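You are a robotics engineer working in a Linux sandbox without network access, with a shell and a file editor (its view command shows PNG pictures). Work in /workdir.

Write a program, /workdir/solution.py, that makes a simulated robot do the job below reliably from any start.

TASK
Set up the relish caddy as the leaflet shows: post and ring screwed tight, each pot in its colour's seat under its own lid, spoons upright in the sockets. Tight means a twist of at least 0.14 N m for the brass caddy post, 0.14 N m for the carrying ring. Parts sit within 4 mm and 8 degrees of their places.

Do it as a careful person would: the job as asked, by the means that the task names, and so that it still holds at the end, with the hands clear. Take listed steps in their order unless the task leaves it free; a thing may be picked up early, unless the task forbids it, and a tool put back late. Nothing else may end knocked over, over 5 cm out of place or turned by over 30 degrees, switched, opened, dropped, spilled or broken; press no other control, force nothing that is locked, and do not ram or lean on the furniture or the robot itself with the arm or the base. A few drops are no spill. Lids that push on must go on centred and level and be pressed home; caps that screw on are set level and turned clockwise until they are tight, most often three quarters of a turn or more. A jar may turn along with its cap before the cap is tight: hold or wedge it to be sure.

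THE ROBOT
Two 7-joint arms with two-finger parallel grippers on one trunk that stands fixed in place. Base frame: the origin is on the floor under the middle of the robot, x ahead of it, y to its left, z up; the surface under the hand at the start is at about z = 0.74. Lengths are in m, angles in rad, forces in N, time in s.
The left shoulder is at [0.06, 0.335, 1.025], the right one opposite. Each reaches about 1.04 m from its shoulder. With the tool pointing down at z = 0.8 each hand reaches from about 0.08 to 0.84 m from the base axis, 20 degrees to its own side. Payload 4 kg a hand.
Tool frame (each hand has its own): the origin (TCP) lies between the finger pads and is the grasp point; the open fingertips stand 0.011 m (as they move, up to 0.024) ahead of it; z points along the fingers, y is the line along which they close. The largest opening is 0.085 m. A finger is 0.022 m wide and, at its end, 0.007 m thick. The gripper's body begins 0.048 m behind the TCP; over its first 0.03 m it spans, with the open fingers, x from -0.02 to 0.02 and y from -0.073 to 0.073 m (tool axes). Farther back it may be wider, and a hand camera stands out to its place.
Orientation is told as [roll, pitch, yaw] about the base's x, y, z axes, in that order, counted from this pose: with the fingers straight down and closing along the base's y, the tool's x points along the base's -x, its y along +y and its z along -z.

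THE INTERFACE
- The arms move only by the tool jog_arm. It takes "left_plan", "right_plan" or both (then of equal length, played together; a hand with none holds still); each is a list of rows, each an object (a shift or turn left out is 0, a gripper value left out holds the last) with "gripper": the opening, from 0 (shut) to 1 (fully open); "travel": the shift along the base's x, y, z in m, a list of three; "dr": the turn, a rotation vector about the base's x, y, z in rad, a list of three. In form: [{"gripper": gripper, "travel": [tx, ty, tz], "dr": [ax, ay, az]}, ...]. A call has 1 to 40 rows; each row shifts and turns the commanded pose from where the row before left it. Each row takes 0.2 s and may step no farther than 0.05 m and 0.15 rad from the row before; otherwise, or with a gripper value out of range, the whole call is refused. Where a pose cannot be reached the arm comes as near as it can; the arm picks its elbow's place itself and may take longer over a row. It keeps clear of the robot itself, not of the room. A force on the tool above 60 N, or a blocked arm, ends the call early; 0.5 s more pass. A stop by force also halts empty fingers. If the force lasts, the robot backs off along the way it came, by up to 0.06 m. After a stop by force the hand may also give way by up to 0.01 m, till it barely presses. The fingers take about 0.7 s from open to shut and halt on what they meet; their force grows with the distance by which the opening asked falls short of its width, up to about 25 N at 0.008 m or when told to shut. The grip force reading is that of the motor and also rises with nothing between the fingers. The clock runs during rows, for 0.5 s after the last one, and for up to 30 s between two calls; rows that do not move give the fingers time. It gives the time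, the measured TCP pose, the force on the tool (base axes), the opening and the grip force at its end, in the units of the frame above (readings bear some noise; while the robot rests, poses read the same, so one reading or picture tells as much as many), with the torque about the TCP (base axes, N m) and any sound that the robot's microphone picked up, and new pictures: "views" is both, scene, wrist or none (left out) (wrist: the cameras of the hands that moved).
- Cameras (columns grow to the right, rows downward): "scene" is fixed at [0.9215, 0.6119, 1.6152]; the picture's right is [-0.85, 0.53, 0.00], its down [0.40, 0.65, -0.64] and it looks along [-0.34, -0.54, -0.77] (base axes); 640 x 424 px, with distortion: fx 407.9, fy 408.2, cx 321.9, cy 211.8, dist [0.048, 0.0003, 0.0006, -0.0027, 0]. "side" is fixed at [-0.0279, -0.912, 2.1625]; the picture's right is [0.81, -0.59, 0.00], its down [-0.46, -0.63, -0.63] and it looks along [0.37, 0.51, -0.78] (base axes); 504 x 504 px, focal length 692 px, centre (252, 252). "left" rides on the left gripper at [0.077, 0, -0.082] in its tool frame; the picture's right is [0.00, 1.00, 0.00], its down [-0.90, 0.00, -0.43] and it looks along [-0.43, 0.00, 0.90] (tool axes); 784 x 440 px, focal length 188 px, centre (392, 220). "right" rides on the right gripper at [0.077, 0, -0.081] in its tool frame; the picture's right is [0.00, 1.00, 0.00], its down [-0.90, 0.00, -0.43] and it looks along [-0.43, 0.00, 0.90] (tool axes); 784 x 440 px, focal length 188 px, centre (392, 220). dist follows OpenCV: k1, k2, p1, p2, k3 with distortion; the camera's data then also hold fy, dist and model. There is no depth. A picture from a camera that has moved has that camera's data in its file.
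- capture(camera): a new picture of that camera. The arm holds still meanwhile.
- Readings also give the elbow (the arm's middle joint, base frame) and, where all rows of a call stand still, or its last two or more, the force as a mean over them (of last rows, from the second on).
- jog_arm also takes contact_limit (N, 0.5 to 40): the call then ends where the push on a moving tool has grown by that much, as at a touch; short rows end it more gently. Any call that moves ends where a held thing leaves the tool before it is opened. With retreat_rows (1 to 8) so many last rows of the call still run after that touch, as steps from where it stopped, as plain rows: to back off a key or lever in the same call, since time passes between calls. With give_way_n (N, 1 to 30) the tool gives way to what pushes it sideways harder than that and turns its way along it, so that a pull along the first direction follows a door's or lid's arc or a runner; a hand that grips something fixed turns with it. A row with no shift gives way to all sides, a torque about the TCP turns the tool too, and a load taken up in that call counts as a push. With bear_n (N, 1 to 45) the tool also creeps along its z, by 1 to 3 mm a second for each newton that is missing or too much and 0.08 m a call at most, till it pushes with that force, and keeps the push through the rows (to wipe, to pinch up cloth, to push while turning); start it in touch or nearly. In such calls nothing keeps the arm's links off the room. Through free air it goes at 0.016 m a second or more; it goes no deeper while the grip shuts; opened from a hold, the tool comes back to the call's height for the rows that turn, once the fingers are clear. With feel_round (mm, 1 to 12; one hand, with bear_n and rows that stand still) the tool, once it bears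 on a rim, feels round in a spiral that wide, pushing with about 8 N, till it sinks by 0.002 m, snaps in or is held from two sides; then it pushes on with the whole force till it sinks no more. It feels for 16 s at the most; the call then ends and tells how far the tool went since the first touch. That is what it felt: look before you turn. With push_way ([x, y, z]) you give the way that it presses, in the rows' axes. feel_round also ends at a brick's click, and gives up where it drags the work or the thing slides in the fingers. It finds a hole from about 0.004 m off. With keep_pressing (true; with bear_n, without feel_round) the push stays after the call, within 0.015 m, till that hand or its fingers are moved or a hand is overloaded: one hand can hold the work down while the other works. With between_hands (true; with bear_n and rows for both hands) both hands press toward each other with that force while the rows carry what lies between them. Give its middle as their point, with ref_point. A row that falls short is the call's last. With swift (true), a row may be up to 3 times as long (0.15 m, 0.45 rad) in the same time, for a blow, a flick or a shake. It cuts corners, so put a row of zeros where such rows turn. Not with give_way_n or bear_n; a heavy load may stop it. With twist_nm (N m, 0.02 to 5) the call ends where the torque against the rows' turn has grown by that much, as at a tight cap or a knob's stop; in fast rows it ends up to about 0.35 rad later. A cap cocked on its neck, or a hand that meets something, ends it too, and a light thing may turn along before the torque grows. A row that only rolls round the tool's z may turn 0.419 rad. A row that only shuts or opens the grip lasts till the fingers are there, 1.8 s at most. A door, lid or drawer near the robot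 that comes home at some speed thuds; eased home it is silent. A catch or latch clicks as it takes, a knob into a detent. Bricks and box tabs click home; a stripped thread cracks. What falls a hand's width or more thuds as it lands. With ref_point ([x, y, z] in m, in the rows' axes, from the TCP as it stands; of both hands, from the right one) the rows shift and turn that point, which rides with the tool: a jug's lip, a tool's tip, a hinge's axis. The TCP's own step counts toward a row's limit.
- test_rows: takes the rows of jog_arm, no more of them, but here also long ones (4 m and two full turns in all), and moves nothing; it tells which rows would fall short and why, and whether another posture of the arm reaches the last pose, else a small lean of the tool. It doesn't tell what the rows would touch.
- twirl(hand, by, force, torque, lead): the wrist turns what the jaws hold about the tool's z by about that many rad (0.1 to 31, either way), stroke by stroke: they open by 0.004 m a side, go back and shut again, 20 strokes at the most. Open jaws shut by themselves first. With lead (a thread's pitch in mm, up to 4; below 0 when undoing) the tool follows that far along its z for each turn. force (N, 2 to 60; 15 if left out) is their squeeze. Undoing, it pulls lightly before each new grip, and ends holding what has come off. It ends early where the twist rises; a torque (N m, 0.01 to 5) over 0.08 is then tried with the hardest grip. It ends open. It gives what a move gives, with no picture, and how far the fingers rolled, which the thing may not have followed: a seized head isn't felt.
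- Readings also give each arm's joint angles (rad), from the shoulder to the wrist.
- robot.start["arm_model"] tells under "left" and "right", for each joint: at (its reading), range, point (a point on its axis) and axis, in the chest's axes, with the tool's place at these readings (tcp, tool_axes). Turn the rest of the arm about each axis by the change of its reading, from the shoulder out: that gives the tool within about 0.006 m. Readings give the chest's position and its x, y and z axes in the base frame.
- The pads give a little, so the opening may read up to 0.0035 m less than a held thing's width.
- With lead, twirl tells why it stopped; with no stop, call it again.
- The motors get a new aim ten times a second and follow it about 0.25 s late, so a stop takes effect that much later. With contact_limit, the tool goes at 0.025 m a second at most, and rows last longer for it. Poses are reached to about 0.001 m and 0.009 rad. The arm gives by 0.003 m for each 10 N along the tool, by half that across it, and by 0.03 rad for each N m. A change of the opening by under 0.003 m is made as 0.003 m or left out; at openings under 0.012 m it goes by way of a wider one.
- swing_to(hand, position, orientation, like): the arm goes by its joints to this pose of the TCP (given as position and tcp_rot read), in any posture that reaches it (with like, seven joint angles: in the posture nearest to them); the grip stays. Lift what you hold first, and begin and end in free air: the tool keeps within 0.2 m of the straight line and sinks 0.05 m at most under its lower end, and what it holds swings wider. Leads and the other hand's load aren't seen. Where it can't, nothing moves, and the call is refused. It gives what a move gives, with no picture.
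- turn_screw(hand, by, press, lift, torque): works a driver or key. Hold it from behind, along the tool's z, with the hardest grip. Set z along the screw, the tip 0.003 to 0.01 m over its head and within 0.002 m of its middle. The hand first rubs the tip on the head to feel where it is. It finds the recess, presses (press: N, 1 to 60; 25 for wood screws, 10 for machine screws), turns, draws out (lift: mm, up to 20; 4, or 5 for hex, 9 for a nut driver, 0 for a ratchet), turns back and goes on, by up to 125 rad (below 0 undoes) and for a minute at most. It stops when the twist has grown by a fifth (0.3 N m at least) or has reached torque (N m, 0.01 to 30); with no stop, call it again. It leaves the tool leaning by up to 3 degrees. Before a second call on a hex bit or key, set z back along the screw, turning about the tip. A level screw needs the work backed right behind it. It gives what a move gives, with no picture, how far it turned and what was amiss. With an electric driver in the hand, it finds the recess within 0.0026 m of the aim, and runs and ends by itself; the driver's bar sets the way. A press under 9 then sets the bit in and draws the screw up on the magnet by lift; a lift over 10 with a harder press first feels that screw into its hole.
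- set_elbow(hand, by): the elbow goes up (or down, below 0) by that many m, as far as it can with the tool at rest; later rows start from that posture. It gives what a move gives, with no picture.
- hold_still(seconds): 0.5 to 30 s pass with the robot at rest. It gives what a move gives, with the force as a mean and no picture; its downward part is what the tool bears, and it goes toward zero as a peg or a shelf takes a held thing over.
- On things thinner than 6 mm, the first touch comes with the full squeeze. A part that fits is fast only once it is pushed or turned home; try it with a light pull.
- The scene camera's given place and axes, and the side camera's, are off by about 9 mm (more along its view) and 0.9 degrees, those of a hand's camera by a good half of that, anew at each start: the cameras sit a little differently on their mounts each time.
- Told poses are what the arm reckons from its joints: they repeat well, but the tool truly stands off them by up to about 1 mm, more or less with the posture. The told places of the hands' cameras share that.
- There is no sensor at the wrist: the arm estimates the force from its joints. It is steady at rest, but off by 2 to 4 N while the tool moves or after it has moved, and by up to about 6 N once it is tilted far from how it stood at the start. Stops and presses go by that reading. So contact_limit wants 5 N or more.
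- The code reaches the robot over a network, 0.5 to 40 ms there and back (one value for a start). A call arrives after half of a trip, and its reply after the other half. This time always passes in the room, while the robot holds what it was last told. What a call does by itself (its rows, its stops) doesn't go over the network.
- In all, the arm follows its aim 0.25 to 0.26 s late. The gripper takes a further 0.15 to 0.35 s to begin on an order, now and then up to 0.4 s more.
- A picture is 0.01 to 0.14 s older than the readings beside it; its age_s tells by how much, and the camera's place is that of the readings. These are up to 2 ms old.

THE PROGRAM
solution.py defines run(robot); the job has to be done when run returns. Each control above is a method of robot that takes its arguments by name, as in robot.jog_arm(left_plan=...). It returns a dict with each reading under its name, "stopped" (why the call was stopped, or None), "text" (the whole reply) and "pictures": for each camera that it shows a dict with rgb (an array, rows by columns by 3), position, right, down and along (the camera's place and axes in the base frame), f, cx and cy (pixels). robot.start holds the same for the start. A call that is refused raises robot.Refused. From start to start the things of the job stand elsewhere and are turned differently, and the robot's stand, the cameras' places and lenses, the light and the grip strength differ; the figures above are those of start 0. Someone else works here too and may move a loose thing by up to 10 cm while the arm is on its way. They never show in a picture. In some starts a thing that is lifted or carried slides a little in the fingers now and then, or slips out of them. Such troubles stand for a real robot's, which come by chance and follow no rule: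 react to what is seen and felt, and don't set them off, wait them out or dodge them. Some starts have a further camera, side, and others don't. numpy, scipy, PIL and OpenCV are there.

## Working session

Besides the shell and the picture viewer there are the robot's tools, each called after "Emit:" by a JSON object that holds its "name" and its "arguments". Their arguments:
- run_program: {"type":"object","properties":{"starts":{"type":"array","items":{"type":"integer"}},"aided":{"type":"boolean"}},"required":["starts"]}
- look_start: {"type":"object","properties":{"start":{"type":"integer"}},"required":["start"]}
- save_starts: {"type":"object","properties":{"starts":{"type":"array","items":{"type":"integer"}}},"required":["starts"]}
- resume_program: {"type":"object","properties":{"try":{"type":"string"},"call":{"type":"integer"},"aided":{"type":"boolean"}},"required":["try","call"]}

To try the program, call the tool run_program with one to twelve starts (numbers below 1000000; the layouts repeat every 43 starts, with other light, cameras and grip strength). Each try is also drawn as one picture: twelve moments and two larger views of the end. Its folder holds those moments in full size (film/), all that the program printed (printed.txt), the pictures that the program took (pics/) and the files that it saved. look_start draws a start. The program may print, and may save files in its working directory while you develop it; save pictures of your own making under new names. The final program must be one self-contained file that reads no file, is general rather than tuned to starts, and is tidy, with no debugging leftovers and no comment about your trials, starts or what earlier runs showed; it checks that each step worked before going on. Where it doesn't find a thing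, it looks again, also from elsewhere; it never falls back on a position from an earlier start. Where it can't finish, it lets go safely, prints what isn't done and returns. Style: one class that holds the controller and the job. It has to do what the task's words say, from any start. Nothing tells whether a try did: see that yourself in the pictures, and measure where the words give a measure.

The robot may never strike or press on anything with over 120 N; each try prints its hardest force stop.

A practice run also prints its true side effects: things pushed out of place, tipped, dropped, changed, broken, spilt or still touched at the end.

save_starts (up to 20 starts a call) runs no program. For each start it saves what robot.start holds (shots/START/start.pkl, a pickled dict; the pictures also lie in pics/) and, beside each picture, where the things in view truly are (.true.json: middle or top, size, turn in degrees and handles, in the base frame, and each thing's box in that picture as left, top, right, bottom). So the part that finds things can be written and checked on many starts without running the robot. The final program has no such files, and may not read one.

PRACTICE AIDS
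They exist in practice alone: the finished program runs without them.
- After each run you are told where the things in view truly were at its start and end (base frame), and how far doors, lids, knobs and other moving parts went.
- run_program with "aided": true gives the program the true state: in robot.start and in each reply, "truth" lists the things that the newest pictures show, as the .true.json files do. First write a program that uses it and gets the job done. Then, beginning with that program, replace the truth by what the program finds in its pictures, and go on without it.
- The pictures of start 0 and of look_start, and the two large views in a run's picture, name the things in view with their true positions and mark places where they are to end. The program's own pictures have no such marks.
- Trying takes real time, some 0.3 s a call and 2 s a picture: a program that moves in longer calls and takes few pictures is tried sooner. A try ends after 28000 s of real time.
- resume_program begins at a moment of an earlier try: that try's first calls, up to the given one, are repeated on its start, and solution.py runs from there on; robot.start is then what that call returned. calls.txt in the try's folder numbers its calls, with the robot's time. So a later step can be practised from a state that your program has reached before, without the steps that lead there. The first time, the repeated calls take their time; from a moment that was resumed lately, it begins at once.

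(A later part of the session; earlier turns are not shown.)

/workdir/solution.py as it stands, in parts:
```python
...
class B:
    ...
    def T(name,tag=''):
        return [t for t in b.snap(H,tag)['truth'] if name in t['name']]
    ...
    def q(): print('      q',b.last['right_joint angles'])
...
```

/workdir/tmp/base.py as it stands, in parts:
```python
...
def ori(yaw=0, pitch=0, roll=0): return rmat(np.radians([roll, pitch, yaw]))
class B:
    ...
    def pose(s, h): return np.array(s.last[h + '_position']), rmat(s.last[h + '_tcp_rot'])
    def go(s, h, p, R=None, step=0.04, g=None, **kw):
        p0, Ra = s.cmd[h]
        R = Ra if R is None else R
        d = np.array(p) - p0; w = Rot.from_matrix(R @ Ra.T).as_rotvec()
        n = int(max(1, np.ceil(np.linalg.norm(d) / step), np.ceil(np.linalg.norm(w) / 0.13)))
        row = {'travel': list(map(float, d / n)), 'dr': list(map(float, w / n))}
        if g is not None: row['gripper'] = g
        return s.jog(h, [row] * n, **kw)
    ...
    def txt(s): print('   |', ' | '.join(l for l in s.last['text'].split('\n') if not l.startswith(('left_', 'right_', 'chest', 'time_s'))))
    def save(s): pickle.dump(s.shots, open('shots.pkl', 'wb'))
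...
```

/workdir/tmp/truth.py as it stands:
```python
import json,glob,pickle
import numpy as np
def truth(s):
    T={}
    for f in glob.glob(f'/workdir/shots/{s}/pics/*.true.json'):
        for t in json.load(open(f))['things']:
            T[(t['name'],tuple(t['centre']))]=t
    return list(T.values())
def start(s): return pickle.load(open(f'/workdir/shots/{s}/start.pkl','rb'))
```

View /workdir/tmp/a.png

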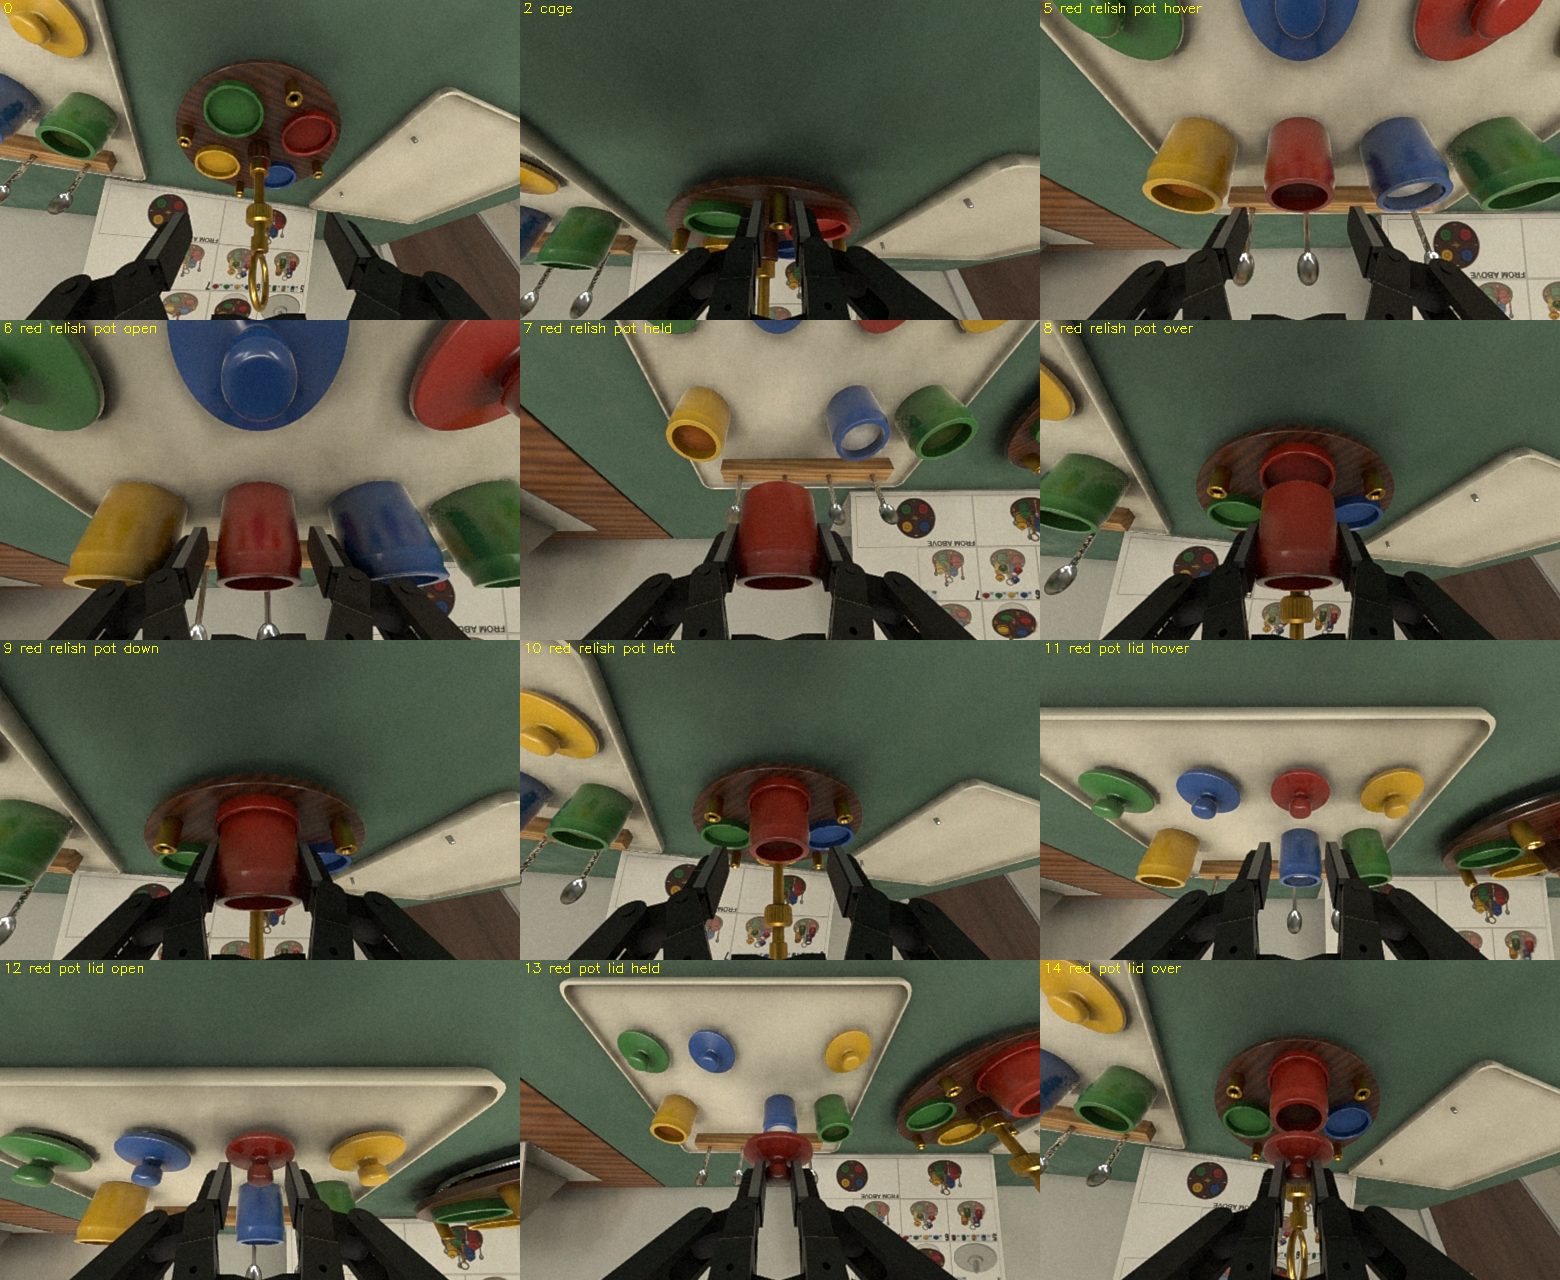

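View /workdir/tmp/b.png

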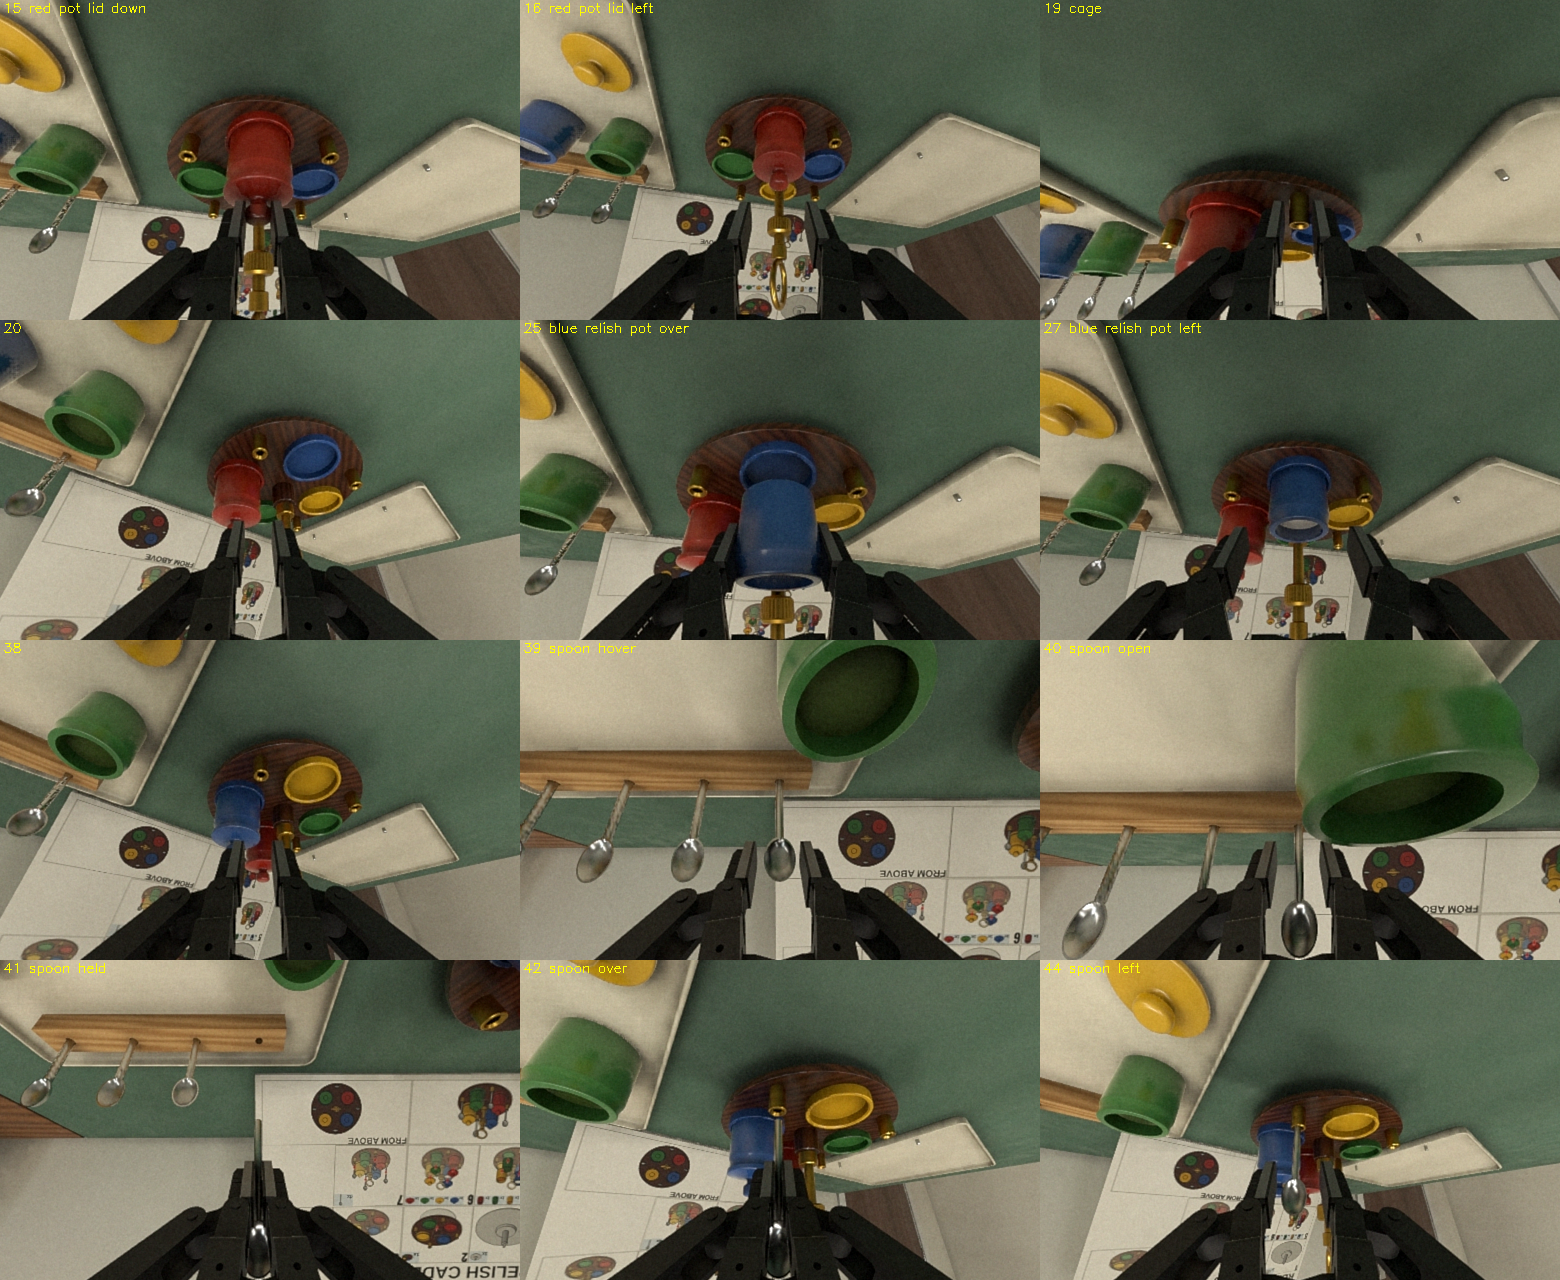

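```bash
cd /workdir
cat > tmp/col.py <<'E'
import sys; sys.path.insert(0,'/workdir/tmp')
from truth import *
import cv2, collections
def proj(p,P):
    C=np.array([p['right'],p['down'],p['along']]).T; q=(np.array(P)-p['position'])@C
    return q[...,:2]/q[...,2:]*p['f']+[p['cx'],p['cy']]
D=collections.defaultdict(list)
for s in range(46):
    S=start(s); T={t['name']:t for t in truth(s)}
    for h in ('left','right'):
        p=S['pictures'][h]; im=cv2.GaussianBlur(p['rgb'].astype(np.float32),(0,0),1.0)
        def at(P):
            u=proj(p,P)
            if 5<u[0]<779 and 5<u[1]<240: return im[int(round(u[1])),int(round(u[0]))]
        L=np.log(im+3); ch=np.stack([L[...,0]-L[...,1],L[...,2]-L[...,1]],-1)
        top=ch[:240].reshape(-1,2)
        g=top[(top[:,0]<-0.08)&(top[:,1]<0.15)]
        H,ex,ey=np.histogram2d(g[:,0],g[:,1],bins=50,range=[[-1.2,0.3],[-1,.5]]); H=cv2.GaussianBlur(H,(0,0),1); i,j=np.unravel_index(H.argmax(),H.shape)
        m=np.linalg.norm(ch[:240]-[ex[i]+.015,ey[j]+.015],axis=2)<0.08; tb=np.median(im[:240][m],0)
        noise=np.median(np.abs(p['rgb'][:240].astype(float)-cv2.GaussianBlur(p['rgb'].astype(np.float32),(0,0),2)[:240])[m])
        print(s,h,np.round(tb),np.round([ex[i],ey[j]],2),round(m.mean(),2),round(noise,1),end=' | ' if h=='left' else '\n')
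        def add(n,P):
            c=at(P)
            if c is not None: l=np.log(c+3)-np.log(tb+3); D[n].append([l[0]-l[1],l[2]-l[1],l.mean()])
        for n,t in T.items():
            c=np.array(t['centre'])
            if 'pot lid' in n: add(n,c+[-0.015,0,-0.003]); add(n,c+[0,0,0.012])
            elif 'relish pot' in n: add(n,c+[-0.02,0,-0.005]); add('tray',c+[-0.048,0.038,-0.027])
            elif 'post' in n: add(n,c+[0,0,0.016]); add(n,c+[0,0,-0.04])
            elif 'foot' in n:
                for a in range(6): add(n,c+[0.05*np.cos(a),0.05*np.sin(a),-0.025])
            elif 'turntable' in n:
                for k,cn in enumerate(['yellow','blue','red','green']):
                    a=np.radians(t['yaw']+45+90*k); add(cn+' seat',c+[0.06*np.cos(a),0.06*np.sin(a),-0.009]); a+=np.pi/4; add('wood',c+[0.05*np.cos(a),0.05*np.sin(a),-0.009])
for n in sorted(D):
    A=np.array(D[n]); print(f'{n:20s}',len(A),'r',np.round(np.percentile(A[:,0],[5,50,95]),2),'b',np.round(np.percentile(A[:,1],[5,50,95]),2),'l',np.round(np.percentile(A[:,2],[5,50,95]),2))
E
python3 tmp/col.py
```

```text
0 left [ 83. 100.  80.] [-0.21 -0.25] 0.75 0.9 | 0 right [ 99. 119.  95.] [-0.18 -0.22] 0.52 1.7
1 left [78. 89. 71.] [-0.15 -0.25] 0.66 1.5 | 1 right [78. 88. 70.] [-0.15 -0.25] 0.54 0.8
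2 left [ 79. 105.  98.] [-0.3 -0.1] 0.79 1.4 | 2 right [ 78. 101.  93.] [-0.27 -0.1 ] 0.61 1.6
3 left [73. 96. 90.] [-0.27 -0.07] 0.77 0.7 | 3 right [ 86. 110. 101.] [-0.24 -0.1 ] 0.55 1.1
4 left [78. 94. 76.] [-0.18 -0.22] 0.66 0.7 | 4 right [82. 96. 77.] [-0.18 -0.22] 0.51 1.0
5 left [ 88. 110.  92.] [-0.24 -0.19] 0.77 0.6 | 5 right [ 88. 111.  92.] [-0.24 -0.19] 0.48 0.6
6 left [66. 78. 61.] [-0.18 -0.25] 0.68 1.6 | 6 right [81. 99. 81.] [-0.21 -0.19] 0.47 0.5
7 left [ 89. 120. 113.] [-0.3  -0.07] 0.75 1.7 | 7 right [ 93. 111.  98.] [-0.18 -0.13] 0.52 1.4
8 left [72. 80. 62.] [-0.12 -0.28] 0.6 0.8 | 8 right [78. 91. 74.] [-0.18 -0.22] 0.56 1.7
9 left [101. 120. 103.] [-0.18 -0.16] 0.71 0.9 | 9 right [ 93. 111.  95.] [-0.21 -0.19] 0.48 0.6
10 left [ 86. 107.  99.] [-0.24 -0.1 ] 0.7 1.3 | 10 right [72. 92. 84.] [-0.24 -0.1 ] 0.44 0.5
11 left [ 83. 101.  84.] [-0.21 -0.19] 0.51 0.7 | 11 right [ 98. 121. 104.] [-0.21 -0.16] 0.61 1.1
12 left [ 94. 111.  97.] [-0.18 -0.16] 0.6 1.4 | 12 right [76. 89. 77.] [-0.18 -0.16] 0.43 1.7
13 left [ 83. 106.  95.] [-0.24 -0.13] 0.46 0.9 | 13 right [ 94. 114.  97.] [-0.18 -0.16] 0.58 0.7
14 left [71. 90. 79.] [-0.24 -0.13] 0.68 0.5 | 14 right [74. 84. 69.] [-0.12 -0.19] 0.54 0.6
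15 left [116. 138. 121.] [-0.18 -0.13] 0.67 1.2 | 15 right [109. 132. 114.] [-0.21 -0.16] 0.51 1.1
16 left [ 89. 106.  89.] [-0.18 -0.16] 0.65 0.7 | 16 right [ 83. 112. 101.] [-0.3 -0.1] 0.52 0.8
17 left [87. 97. 77.] [-0.12 -0.25] 0.51 1.1 | 17 right [72. 87. 73.] [-0.21 -0.22] 0.6 0.7
18 left [78. 94. 78.] [-0.18 -0.19] 0.74 0.6 | 18 right [78. 93. 76.] [-0.18 -0.19] 0.52 0.7
19 left [ 83. 102.  92.] [-0.21 -0.1 ] 0.67 1.0 | 19 right [77. 93. 82.] [-0.18 -0.13] 0.52 0.7
20 left [ 83. 102.  84.] [-0.21 -0.22] 0.75 0.6 | 20 right [ 82. 101.  85.] [-0.21 -0.19] 0.53 1.6
21 left [111. 133. 117.] [-0.18 -0.13] 0.72 0.7 | 21 right [ 96. 120. 105.] [-0.21 -0.13] 0.56 0.5
22 left [ 93. 112.  92.] [-0.18 -0.19] 0.73 0.9 | 22 right [108. 131. 106.] [-0.21 -0.22] 0.47 1.0
23 left [ 89. 107.  88.] [-0.21 -0.19] 0.72 0.7 | 23 right [ 84. 103.  86.] [-0.21 -0.19] 0.41 0.8
24 left [ 91. 121. 113.] [-0.27 -0.07] 0.72 1.4 | 24 right [ 90. 115. 104.] [-0.24 -0.1 ] 0.52 0.6
25 left [73. 82. 67.] [-0.12 -0.22] 0.67 0.8 | 25 right [77. 93. 80.] [-0.21 -0.16] 0.51 1.6
26 left [ 94. 111.  89.] [-0.18 -0.22] 0.67 0.7 | 26 right [79. 99. 78.] [-0.21 -0.25] 0.53 1.2
27 left [ 91. 119. 111.] [-0.27 -0.07] 0.61 0.6 | 27 right [ 93. 115. 106.] [-0.24 -0.1 ] 0.49 0.8
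28 left [ 91. 109.  92.] [-0.18 -0.19] 0.59 1.0 | 28 right [80. 96. 80.] [-0.18 -0.19] 0.57 1.1
29 left [ 93. 120. 104.] [-0.27 -0.16] 0.57 1.1 | 29 right [100. 125. 105.] [-0.24 -0.19] 0.53 1.4
30 left [73. 95. 80.] [-0.27 -0.16] 0.63 1.2 | 30 right [100. 121. 104.] [-0.21 -0.16] 0.58 0.7
31 left [104. 126. 105.] [-0.21 -0.19] 0.75 0.6 | 31 right [112. 132. 104.] [-0.18 -0.25] 0.49 1.4
32 left [83. 97. 82.] [-0.18 -0.19] 0.78 1.4 | 32 right [79. 96. 82.] [-0.21 -0.16] 0.53 0.7
33 left [ 99. 117.  99.] [-0.18 -0.16] 0.72 1.6 | 33 right [ 99. 114.  97.] [-0.15 -0.16] 0.53 1.6
34 left [70. 89. 76.] [-0.27 -0.19] 0.5 0.8 | 34 right [ 84. 101.  84.] [-0.21 -0.19] 0.51 1.6
35 left [107. 132. 113.] [-0.21 -0.16] 0.74 1.4 | 35 right [107. 132. 112.] [-0.21 -0.19] 0.5 0.7
36 left [71. 96. 92.] [-0.3  -0.04] 0.65 0.5 | 36 right [ 81. 102.  90.] [-0.24 -0.13] 0.56 0.8
37 left [ 85. 100.  84.] [-0.18 -0.19] 0.53 0.8 | 37 right [ 84. 100.  86.] [-0.18 -0.16] 0.39 1.0
38 left [125. 148. 124.] [-0.18 -0.19] 0.7 1.5 | 38 right [ 89. 110.  92.] [-0.21 -0.19] 0.57 0.8
39 left [ 88. 112. 101.] [-0.24 -0.1 ] 0.65 0.6 | 39 right [ 96. 127. 116.] [-0.3 -0.1] 0.54 0.7
40 left [75. 91. 76.] [-0.21 -0.19] 0.58 0.7 | 40 right [ 85. 100.  82.] [-0.15 -0.19] 0.55 0.5
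41 left [ 97. 115.  94.] [-0.18 -0.22] 0.71 0.5 | 41 right [ 91. 108.  94.] [-0.18 -0.16] 0.53 0.8
42 left [ 97. 118.  98.] [-0.21 -0.19] 0.74 1.3 | 42 right [ 89. 113.  99.] [-0.24 -0.16] 0.57 0.6
43 left [78. 93. 77.] [-0.18 -0.19] 0.72 1.2 | 43 right [ 90. 107.  90.] [-0.18 -0.19] 0.52 1.4
44 left [120. 144. 123.] [-0.18 -0.16] 0.62 0.7 | 44 right [112. 135. 112.] [-0.18 -0.19] 0.57 1.1
45 left [109. 135. 112.] [-0.21 -0.19] 0.5 1.6 | 45 right [ 90. 109.  89.] [-0.21 -0.22] 0.51 1.0
blue pot lid         175 r [-0.15 -0.04  0.19] b [0.19 0.54 0.62] l [-0.36 -0.09  0.43]
blue relish pot      33 r [-0.02  0.05  0.13] b [0.37 0.45 0.52] l [-0.3  -0.14  0.13]
blue seat            33 r [-0.36 -0.29  0.58] b [-0.03  0.69  0.72] l [-0.79 -0.53 -0.35]
caddy foot           304 r [0.2  0.22 0.25] b [0.05 0.08 0.12] l [-0.12  0.21  0.51]
green pot lid        174 r [-0.26 -0.18  0.13] b [-0.42 -0.33 -0.03] l [-0.43 -0.17  0.31]
green relish pot     34 r [-0.17 -0.07  0.  ] b [-0.41 -0.3  -0.22] l [-0.31 -0.18  0.17]
green seat           57 r [-0.45 -0.4  -0.29] b [-0.62 -0.56 -0.44] l [-0.77 -0.62 -0.5 ]
red pot lid          176 r [0.53 1.05 1.23] b [-0.07 -0.    0.09] l [-0.44 -0.23  0.27]
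red relish pot       33 r [0.69 0.88 1.11] b [-0.09 -0.02 -0.  ] l [-0.45 -0.27  0.05]
red seat             81 r [1.08 1.45 1.6 ] b [-0.64 -0.19 -0.1 ] l [-1.19 -0.74 -0.44]
tray                 297 r [0.18 0.25 0.28] b [-0.01  0.03  0.05] l [-0.14  0.43  0.57]
wood                 178 r [0.08 0.63 1.14] b [-0.6  -0.08  0.35] l [-1.22 -0.9  -0.45]
yellow pot lid       176 r [0.35 0.43 0.46] b [-1.06 -0.83 -0.39] l [-0.    0.18  0.41]
yellow relish pot    34 r [0.38 0.43 0.45] b [-0.94 -0.67 -0.41] l [-0.12  0.06  0.29]
yellow seat          7 r [0.45 0.47 0.49] b [-1.52 -1.37 -1.03] l [-0.39 -0.25 -0.18]
```

```bash
cd /workdir; cp solution.py tmp/exp011.py; python3 - <<'E'
import sys; sys.path.insert(0,'tmp')
from truth import *
for s in range(43):
    T={t['name']:t for t in truth(s)}
    f=np.array(T['caddy foot']['centre'][:2]); g=lambda n: np.array(T[n]['centre'][:2]) if n in T else np.full(2,np.nan)
    sp=[t['centre'][:2] for t in truth(s) if 'spoon' in t['name']]
    sp=np.array(sorted(sp,key=lambda p:-p[1])[0]) if sp else np.full(2,np.nan)
    print(s,f,'L%.3f'%np.hypot(*(f-[.06,.335])),'R%.3f'%np.hypot(*(f-[.06,-.335])),'tt',np.round(g('caddy turntable')-f,2),'post',np.round(g('brass caddy post')-f,2),'ring',np.round(g('carrying ring')-f,2),'gpot',np.round(g('green relish pot')-f,2),'ylid',np.round(g('yellow pot lid')-f,2),'spoon',np.round(sp-f,2))
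E
cat tmp/base.py > solution.py; cat >> solution.py <<'E'
def ext(o): return 0.024-0.0572*(1-np.cos(np.arcsin((o/2-.005)/.0572)))
UP=np.array([0,0,1.])
def run(robot):
    b=B(robot); L='left'; H='right'
    T={}
    def upd(ts):
        for t in ts or []:
            k=t['name']+('%.0f'%(t['centre'][1]*100) if 'spoon' in t['name'] else '')
            if k in T and np.abs(np.array(T[k])-t['centre']).max()>0.002: print('MOVED',k,T[k],t['centre'],b.last['time_s'])
            T[k]=t['centre']
    upd(robot.start['truth'])
    def snap(h,tag): upd(b.snap(h,tag)['truth']); print(tag,b.last[h+'_joint angles'])
    def tool(pt,yaw,tilt,width,depth):
        R=ori(yaw,-tilt); return np.array(pt)-R[:,2]*(ext(width)-depth),R
    at=lambda n,z: np.r_[T[n][:2],z]
    b.go(L,[0.66,0.22,0.96],ori(20),g=0); snap(L,'survey')
    b.go(L,[0.66,0.48,0.96],ori(20)); snap(L,'survey')
    b.go(L,at('caddy turntable',0.89)+[0.03,-0.06,0],ori(20)); snap(L,'cal')
    for y in (200,110,30): b.go(L,at('caddy turntable',0.88),ori(y)); snap(L,'cal')
    b.go(L,at('brass caddy post',0.875),ori(30),g=0.55); snap(L,'post')
    b.go(L,at('carrying ring',0.875),ori(90)); b.go(L,at('carrying ring',0.85)); snap(L,'ring'); b.go(L,at('carrying ring',0.875))
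    b.go(L,at('caddy foot',0.875),ori(30)); snap(L,'foot')
    b.go(L,[0.35,0.5,1.05],ori(30))
    print('q right',b.last['right_joint angles'])
    if b.last['right_joint angles'][6]<0:
        try:
            b.last=robot.swing_to(hand=H,position=[0.47,-0.27,1.05],orientation=[0,0,0],like=[-0.648,0.593,-1.419,1.41,0.586,1.62,2.435]); b.cmd[H]=b.pose(H); b.txt()
        except robot.Refused as e: print('refused',e)
    b.go(H,[0.66,-0.34,0.96],ori(-10),g=0); snap(H,'survey')
    b.go(H,[0.64,-0.10,0.96],ori(0)); snap(H,'survey')
    c=(at('red relish pot',0.89)+at('red pot lid',0.89))/2
    b.go(H,c+[0.03,0.06,0],ori(0)); snap(H,'cal')
    for y in (-180,-90,0): b.go(H,c,ori(y/2)); b.go(H,c,ori(y)); snap(H,'cal'); b.go(H,c,ori(y/2))
    b.go(H,*tool(at('green relish pot',0.835),0,30,0.05,0.017),g=0.78); snap(H,'pot')
    b.go(H,*tool(at('green pot lid',0.835),0,30,0.017,0.005),g=0.45); snap(H,'lid')
    sp=sorted([k for k in T if 'spoon' in k],key=lambda k:T[k][1])
    b.go(H,*tool(at('green pot lid',0.89),0,30,0.017,0.005))
    for k in (sp[0],sp[-1]):
        b.go(H,*tool(at(k,0.89),0,40,0.005,0.008),g=0.35); snap(H,'spoon')
    b.save()
E
```

```text
0 [0.654 0.047] L0.660 R0.706 tt [0.02 0.35] post [0.09 0.2 ] ring [-0.06  0.2 ] gpot [ 0.03 -0.19] ylid [-0.06 -0.19] spoon [ 0.11 -0.22]
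1 [0.62  0.114] L0.602 R0.718 tt [-0.02  0.34] post [0.07 0.19] ring [-0.08  0.18] gpot [ 0.01 -0.15] ylid [-0.08 -0.15] spoon [ 0.09 -0.18]
2 [0.7   0.124] L0.674 R0.788 tt [-0.05  0.3 ] post [0.03 0.15] ring [-0.12  0.14] gpot [-0.03 -0.2 ] ylid [-0.12 -0.2 ] spoon [ 0.06 -0.22]
3 [0.68 0.13] L0.653 R0.775 tt [-0.07  0.31] post [0.01 0.16] ring [-0.14  0.16] gpot [-0.05 -0.16] ylid [-0.14 -0.16] spoon [ 0.03 -0.18]
4 [0.588 0.142] L0.562 R0.712 tt [0.03 0.32] post [0.1  0.17] ring [-0.05  0.17] gpot [ 0.04 -0.19] ylid [-0.05 -0.2 ] spoon [ 0.12 -0.22]
5 [0.597 0.135] L0.573 R0.714 tt [0.05 0.32] post [0.13 0.18] ring [-0.02  0.17] gpot [ 0.09 -0.16] ylid [-0.   -0.16] spoon [ 0.17 -0.19]
6 [0.641 0.051] L0.647 R0.698 tt [-0.    0.32] post [0.09 0.18] ring [-0.06  0.16] gpot [ 0.03 -0.21] ylid [-0.06 -0.22] spoon [ 0.12 -0.23]
7 [0.639 0.166] L0.603 R0.766 tt [-0.02  0.32] post [0.06 0.17] ring [-0.09  0.16] gpot [-0.01 -0.15] ylid [-0.1  -0.15] spoon [ 0.07 -0.18]
8 [0.581 0.194] L0.540 R0.742 tt [0.03 0.34] post [0.11 0.2 ] ring [-0.04  0.19] gpot [ 0.06 -0.15] ylid [-0.03 -0.14] spoon [ 0.14 -0.18]
9 [0.536 0.142] L0.514 R0.674 tt [0.08 0.33] post [0.15 0.18] ring [0.   0.18] gpot [ 0.09 -0.2 ] ylid [-0.  -0.2] spoon [ 0.17 -0.22]
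10 [0.67  0.094] L0.656 R0.746 tt [-0.01  0.35] post [0.06 0.2 ] ring [-0.09  0.2 ] gpot [ 0.01 -0.17] ylid [-0.08 -0.17] spoon [ 0.09 -0.2 ]
11 [0.614 0.103] L0.601 R0.706 tt [0.03 0.32] post [0.13 0.18] ring [-0.02  0.16] gpot [ 0.07 -0.17] ylid [-0.02 -0.17] spoon [ 0.15 -0.2 ]
12 [0.647 0.06 ] L0.648 R0.708 tt [0.02 0.34] post [0.09 0.19] ring [-0.06  0.2 ] gpot [ 0.03 -0.17] ylid [-0.06 -0.17] spoon [ 0.11 -0.19]
13 [0.643 0.192] L0.600 R0.786 tt [-0.    0.35] post [0.09 0.21] ring [-0.06  0.19] gpot [ 0.04 -0.2 ] ylid [-0.05 -0.2 ] spoon [ 0.12 -0.22]
14 [0.537 0.226] L0.489 R0.736 tt [0.07 0.35] post [0.15 0.2 ] ring [-0.   0.2] gpot [ 0.09 -0.17] ylid [ 0.   -0.17] spoon [ 0.17 -0.2 ]
15 [0.657 0.038] L0.667 R0.704 tt [-0.07  0.34] post [0.03 0.21] ring [-0.12  0.18] gpot [-0.03 -0.18] ylid [-0.12 -0.18] spoon [ 0.05 -0.21]
16 [0.585 0.179] L0.548 R0.735 tt [0.03 0.34] post [0.11 0.19] ring [-0.04  0.18] gpot [ 0.05 -0.18] ylid [-0.04 -0.18] spoon [ 0.13 -0.2 ]
17 [0.723 0.068] L0.715 R0.776 tt [-0.09  0.35] post [0.02 0.22] ring [-0.13  0.19] gpot [-0.05 -0.17] ylid [-0.14 -0.18] spoon [ 0.03 -0.19]
18 [0.56  0.101] L0.552 R0.663 tt [0.02 0.35] post [0.13 0.22] ring [-0.02  0.19] gpot [ 0.06 -0.16] ylid [-0.03 -0.16] spoon [ 0.15 -0.18]
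19 [0.594 0.135] L0.570 R0.711 tt [0.01 0.33] post [0.09 0.18] ring [-0.06  0.17] gpot [ 0.04 -0.18] ylid [-0.05 -0.18] spoon [ 0.12 -0.2 ]
20 [0.671 0.138] L0.642 R0.773 tt [-0.06  0.33] post [0.02 0.18] ring [-0.13  0.18] gpot [-0.04 -0.2 ] ylid [-0.12 -0.19] spoon [ 0.05 -0.22]
21 [0.683 0.136] L0.654 R0.781 tt [-0.01  0.36] post [0.06 0.21] ring [-0.09  0.21] gpot [-0.01 -0.18] ylid [-0.1  -0.19] spoon [ 0.07 -0.2 ]
22 [0.629 0.167] L0.593 R0.759 tt [-0.04  0.33] post [0.05 0.18] ring [-0.1   0.17] gpot [ 0.   -0.16] ylid [-0.09 -0.16] spoon [ 0.08 -0.19]
23 [0.686 0.143] L0.655 R0.788 tt [-0.02  0.31] post [0.06 0.16] ring [-0.09  0.16] gpot [-0.01 -0.21] ylid [-0.1  -0.21] spoon [ 0.08 -0.23]
24 [0.597 0.232] L0.547 R0.781 tt [0.01 0.32] post [0.09 0.17] ring [-0.06  0.17] gpot [ 0.03 -0.18] ylid [-0.06 -0.18] spoon [ 0.12 -0.2 ]
25 [0.639 0.138] L0.612 R0.748 tt [-0.05  0.33] post [0.04 0.19] ring [-0.1   0.17] gpot [-0.01 -0.19] ylid [-0.09 -0.19] spoon [ 0.08 -0.21]
26 [0.589 0.112] L0.574 R0.693 tt [0.03 0.36] post [0.11 0.21] ring [-0.04  0.21] gpot [ 0.04 -0.16] ylid [-0.05 -0.16] spoon [ 0.12 -0.18]
27 [0.639 0.09 ] L0.629 R0.718 tt [0.02 0.36] post [0.1  0.21] ring [-0.05  0.2 ] gpot [ 0.04 -0.19] ylid [-0.05 -0.19] spoon [ 0.12 -0.21]
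28 [0.611 0.03 ] L0.630 R0.661 tt [0.04 0.35] post [0.13 0.21] ring [-0.02  0.2 ] gpot [ 0.07 -0.18] ylid [-0.02 -0.18] spoon [ 0.15 -0.2 ]
29 [0.632 0.072] L0.630 R0.702 tt [-0.02  0.33] post [0.05 0.18] ring [-0.1   0.18] gpot [ 0.   -0.18] ylid [-0.09 -0.18] spoon [ 0.08 -0.2 ]
30 [0.634 0.132] L0.609 R0.740 tt [0.03 0.31] post [0.1  0.16] ring [-0.05  0.16] gpot [ 0.05 -0.18] ylid [-0.04 -0.18] spoon [ 0.13 -0.2 ]
31 [0.672 0.099] L0.656 R0.750 tt [-0.02  0.32] post [0.07 0.18] ring [-0.08  0.17] gpot [ 0.01 -0.17] ylid [-0.08 -0.17] spoon [ 0.09 -0.2 ]
32 [0.649 0.237] L0.597 R0.821 tt [-0.04  0.34] post [0.04 0.2 ] ring [-0.11  0.19] gpot [-0.02 -0.18] ylid [-0.11 -0.18] spoon [ 0.06 -0.2 ]
33 [0.584 0.126] L0.564 R0.698 tt [0.03 0.34] post [0.1  0.19] ring [-0.05  0.2 ] gpot [ 0.05 -0.17] ylid [-0.04 -0.17] spoon [ 0.13 -0.2 ]
34 [0.624 0.129] L0.600 R0.730 tt [0.05 0.37] post [0.12 0.22] ring [-0.03  0.22] gpot [ 0.06 -0.18] ylid [-0.03 -0.18] spoon [ 0.14 -0.2 ]
35 [0.671 0.156] L0.637 R0.784 tt [-0.09  0.32] post [0.02 0.19] ring [-0.13  0.16] gpot [-0.04 -0.2 ] ylid [-0.13 -0.2 ] spoon [ 0.04 -0.23]
36 [0.618 0.136] L0.592 R0.730 tt [0.   0.33] post [0.08 0.18] ring [-0.07  0.18] gpot [ 0.02 -0.19] ylid [-0.07 -0.19] spoon [ 0.1  -0.21]
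37 [0.59  0.103] L0.579 R0.688 tt [0.06 0.33] post [0.15 0.19] ring [-0.    0.18] gpot [ 0.09 -0.19] ylid [-0.   -0.19] spoon [ 0.17 -0.21]
38 [0.578 0.073] L0.580 R0.659 tt [0.04 0.37] post [0.11 0.22] ring [-0.04  0.22] gpot [ 0.05 -0.17] ylid [-0.04 -0.17] spoon [ 0.13 -0.2 ]
39 [0.604 0.14 ] L0.578 R0.722 tt [-0.01  0.33] post [0.08 0.18] ring [-0.07  0.18] gpot [ 0.03 -0.19] ylid [-0.06 -0.19] spoon [ 0.11 -0.21]
40 [0.553 0.13 ] L0.534 R0.678 tt [0.06 0.31] post [0.14 0.16] ring [-0.01  0.16] gpot [ 0.08 -0.18] ylid [-0.01 -0.18] spoon [ 0.16 -0.2 ]
41 [0.558 0.14 ] L0.535 R0.688 tt [0.03 0.32] post [0.13 0.18] ring [-0.02  0.15] gpot [ 0.07 -0.2 ] ylid [-0.02 -0.2 ] spoon [ 0.15 -0.22]
42 [0.658 0.164] L0.622 R0.779 tt [-0.01  0.29] post [0.07 0.14] ring [-0.08  0.14] gpot [ 0.02 -0.21] ylid [-0.07 -0.21] spoon [ 0.1  -0.23]
```

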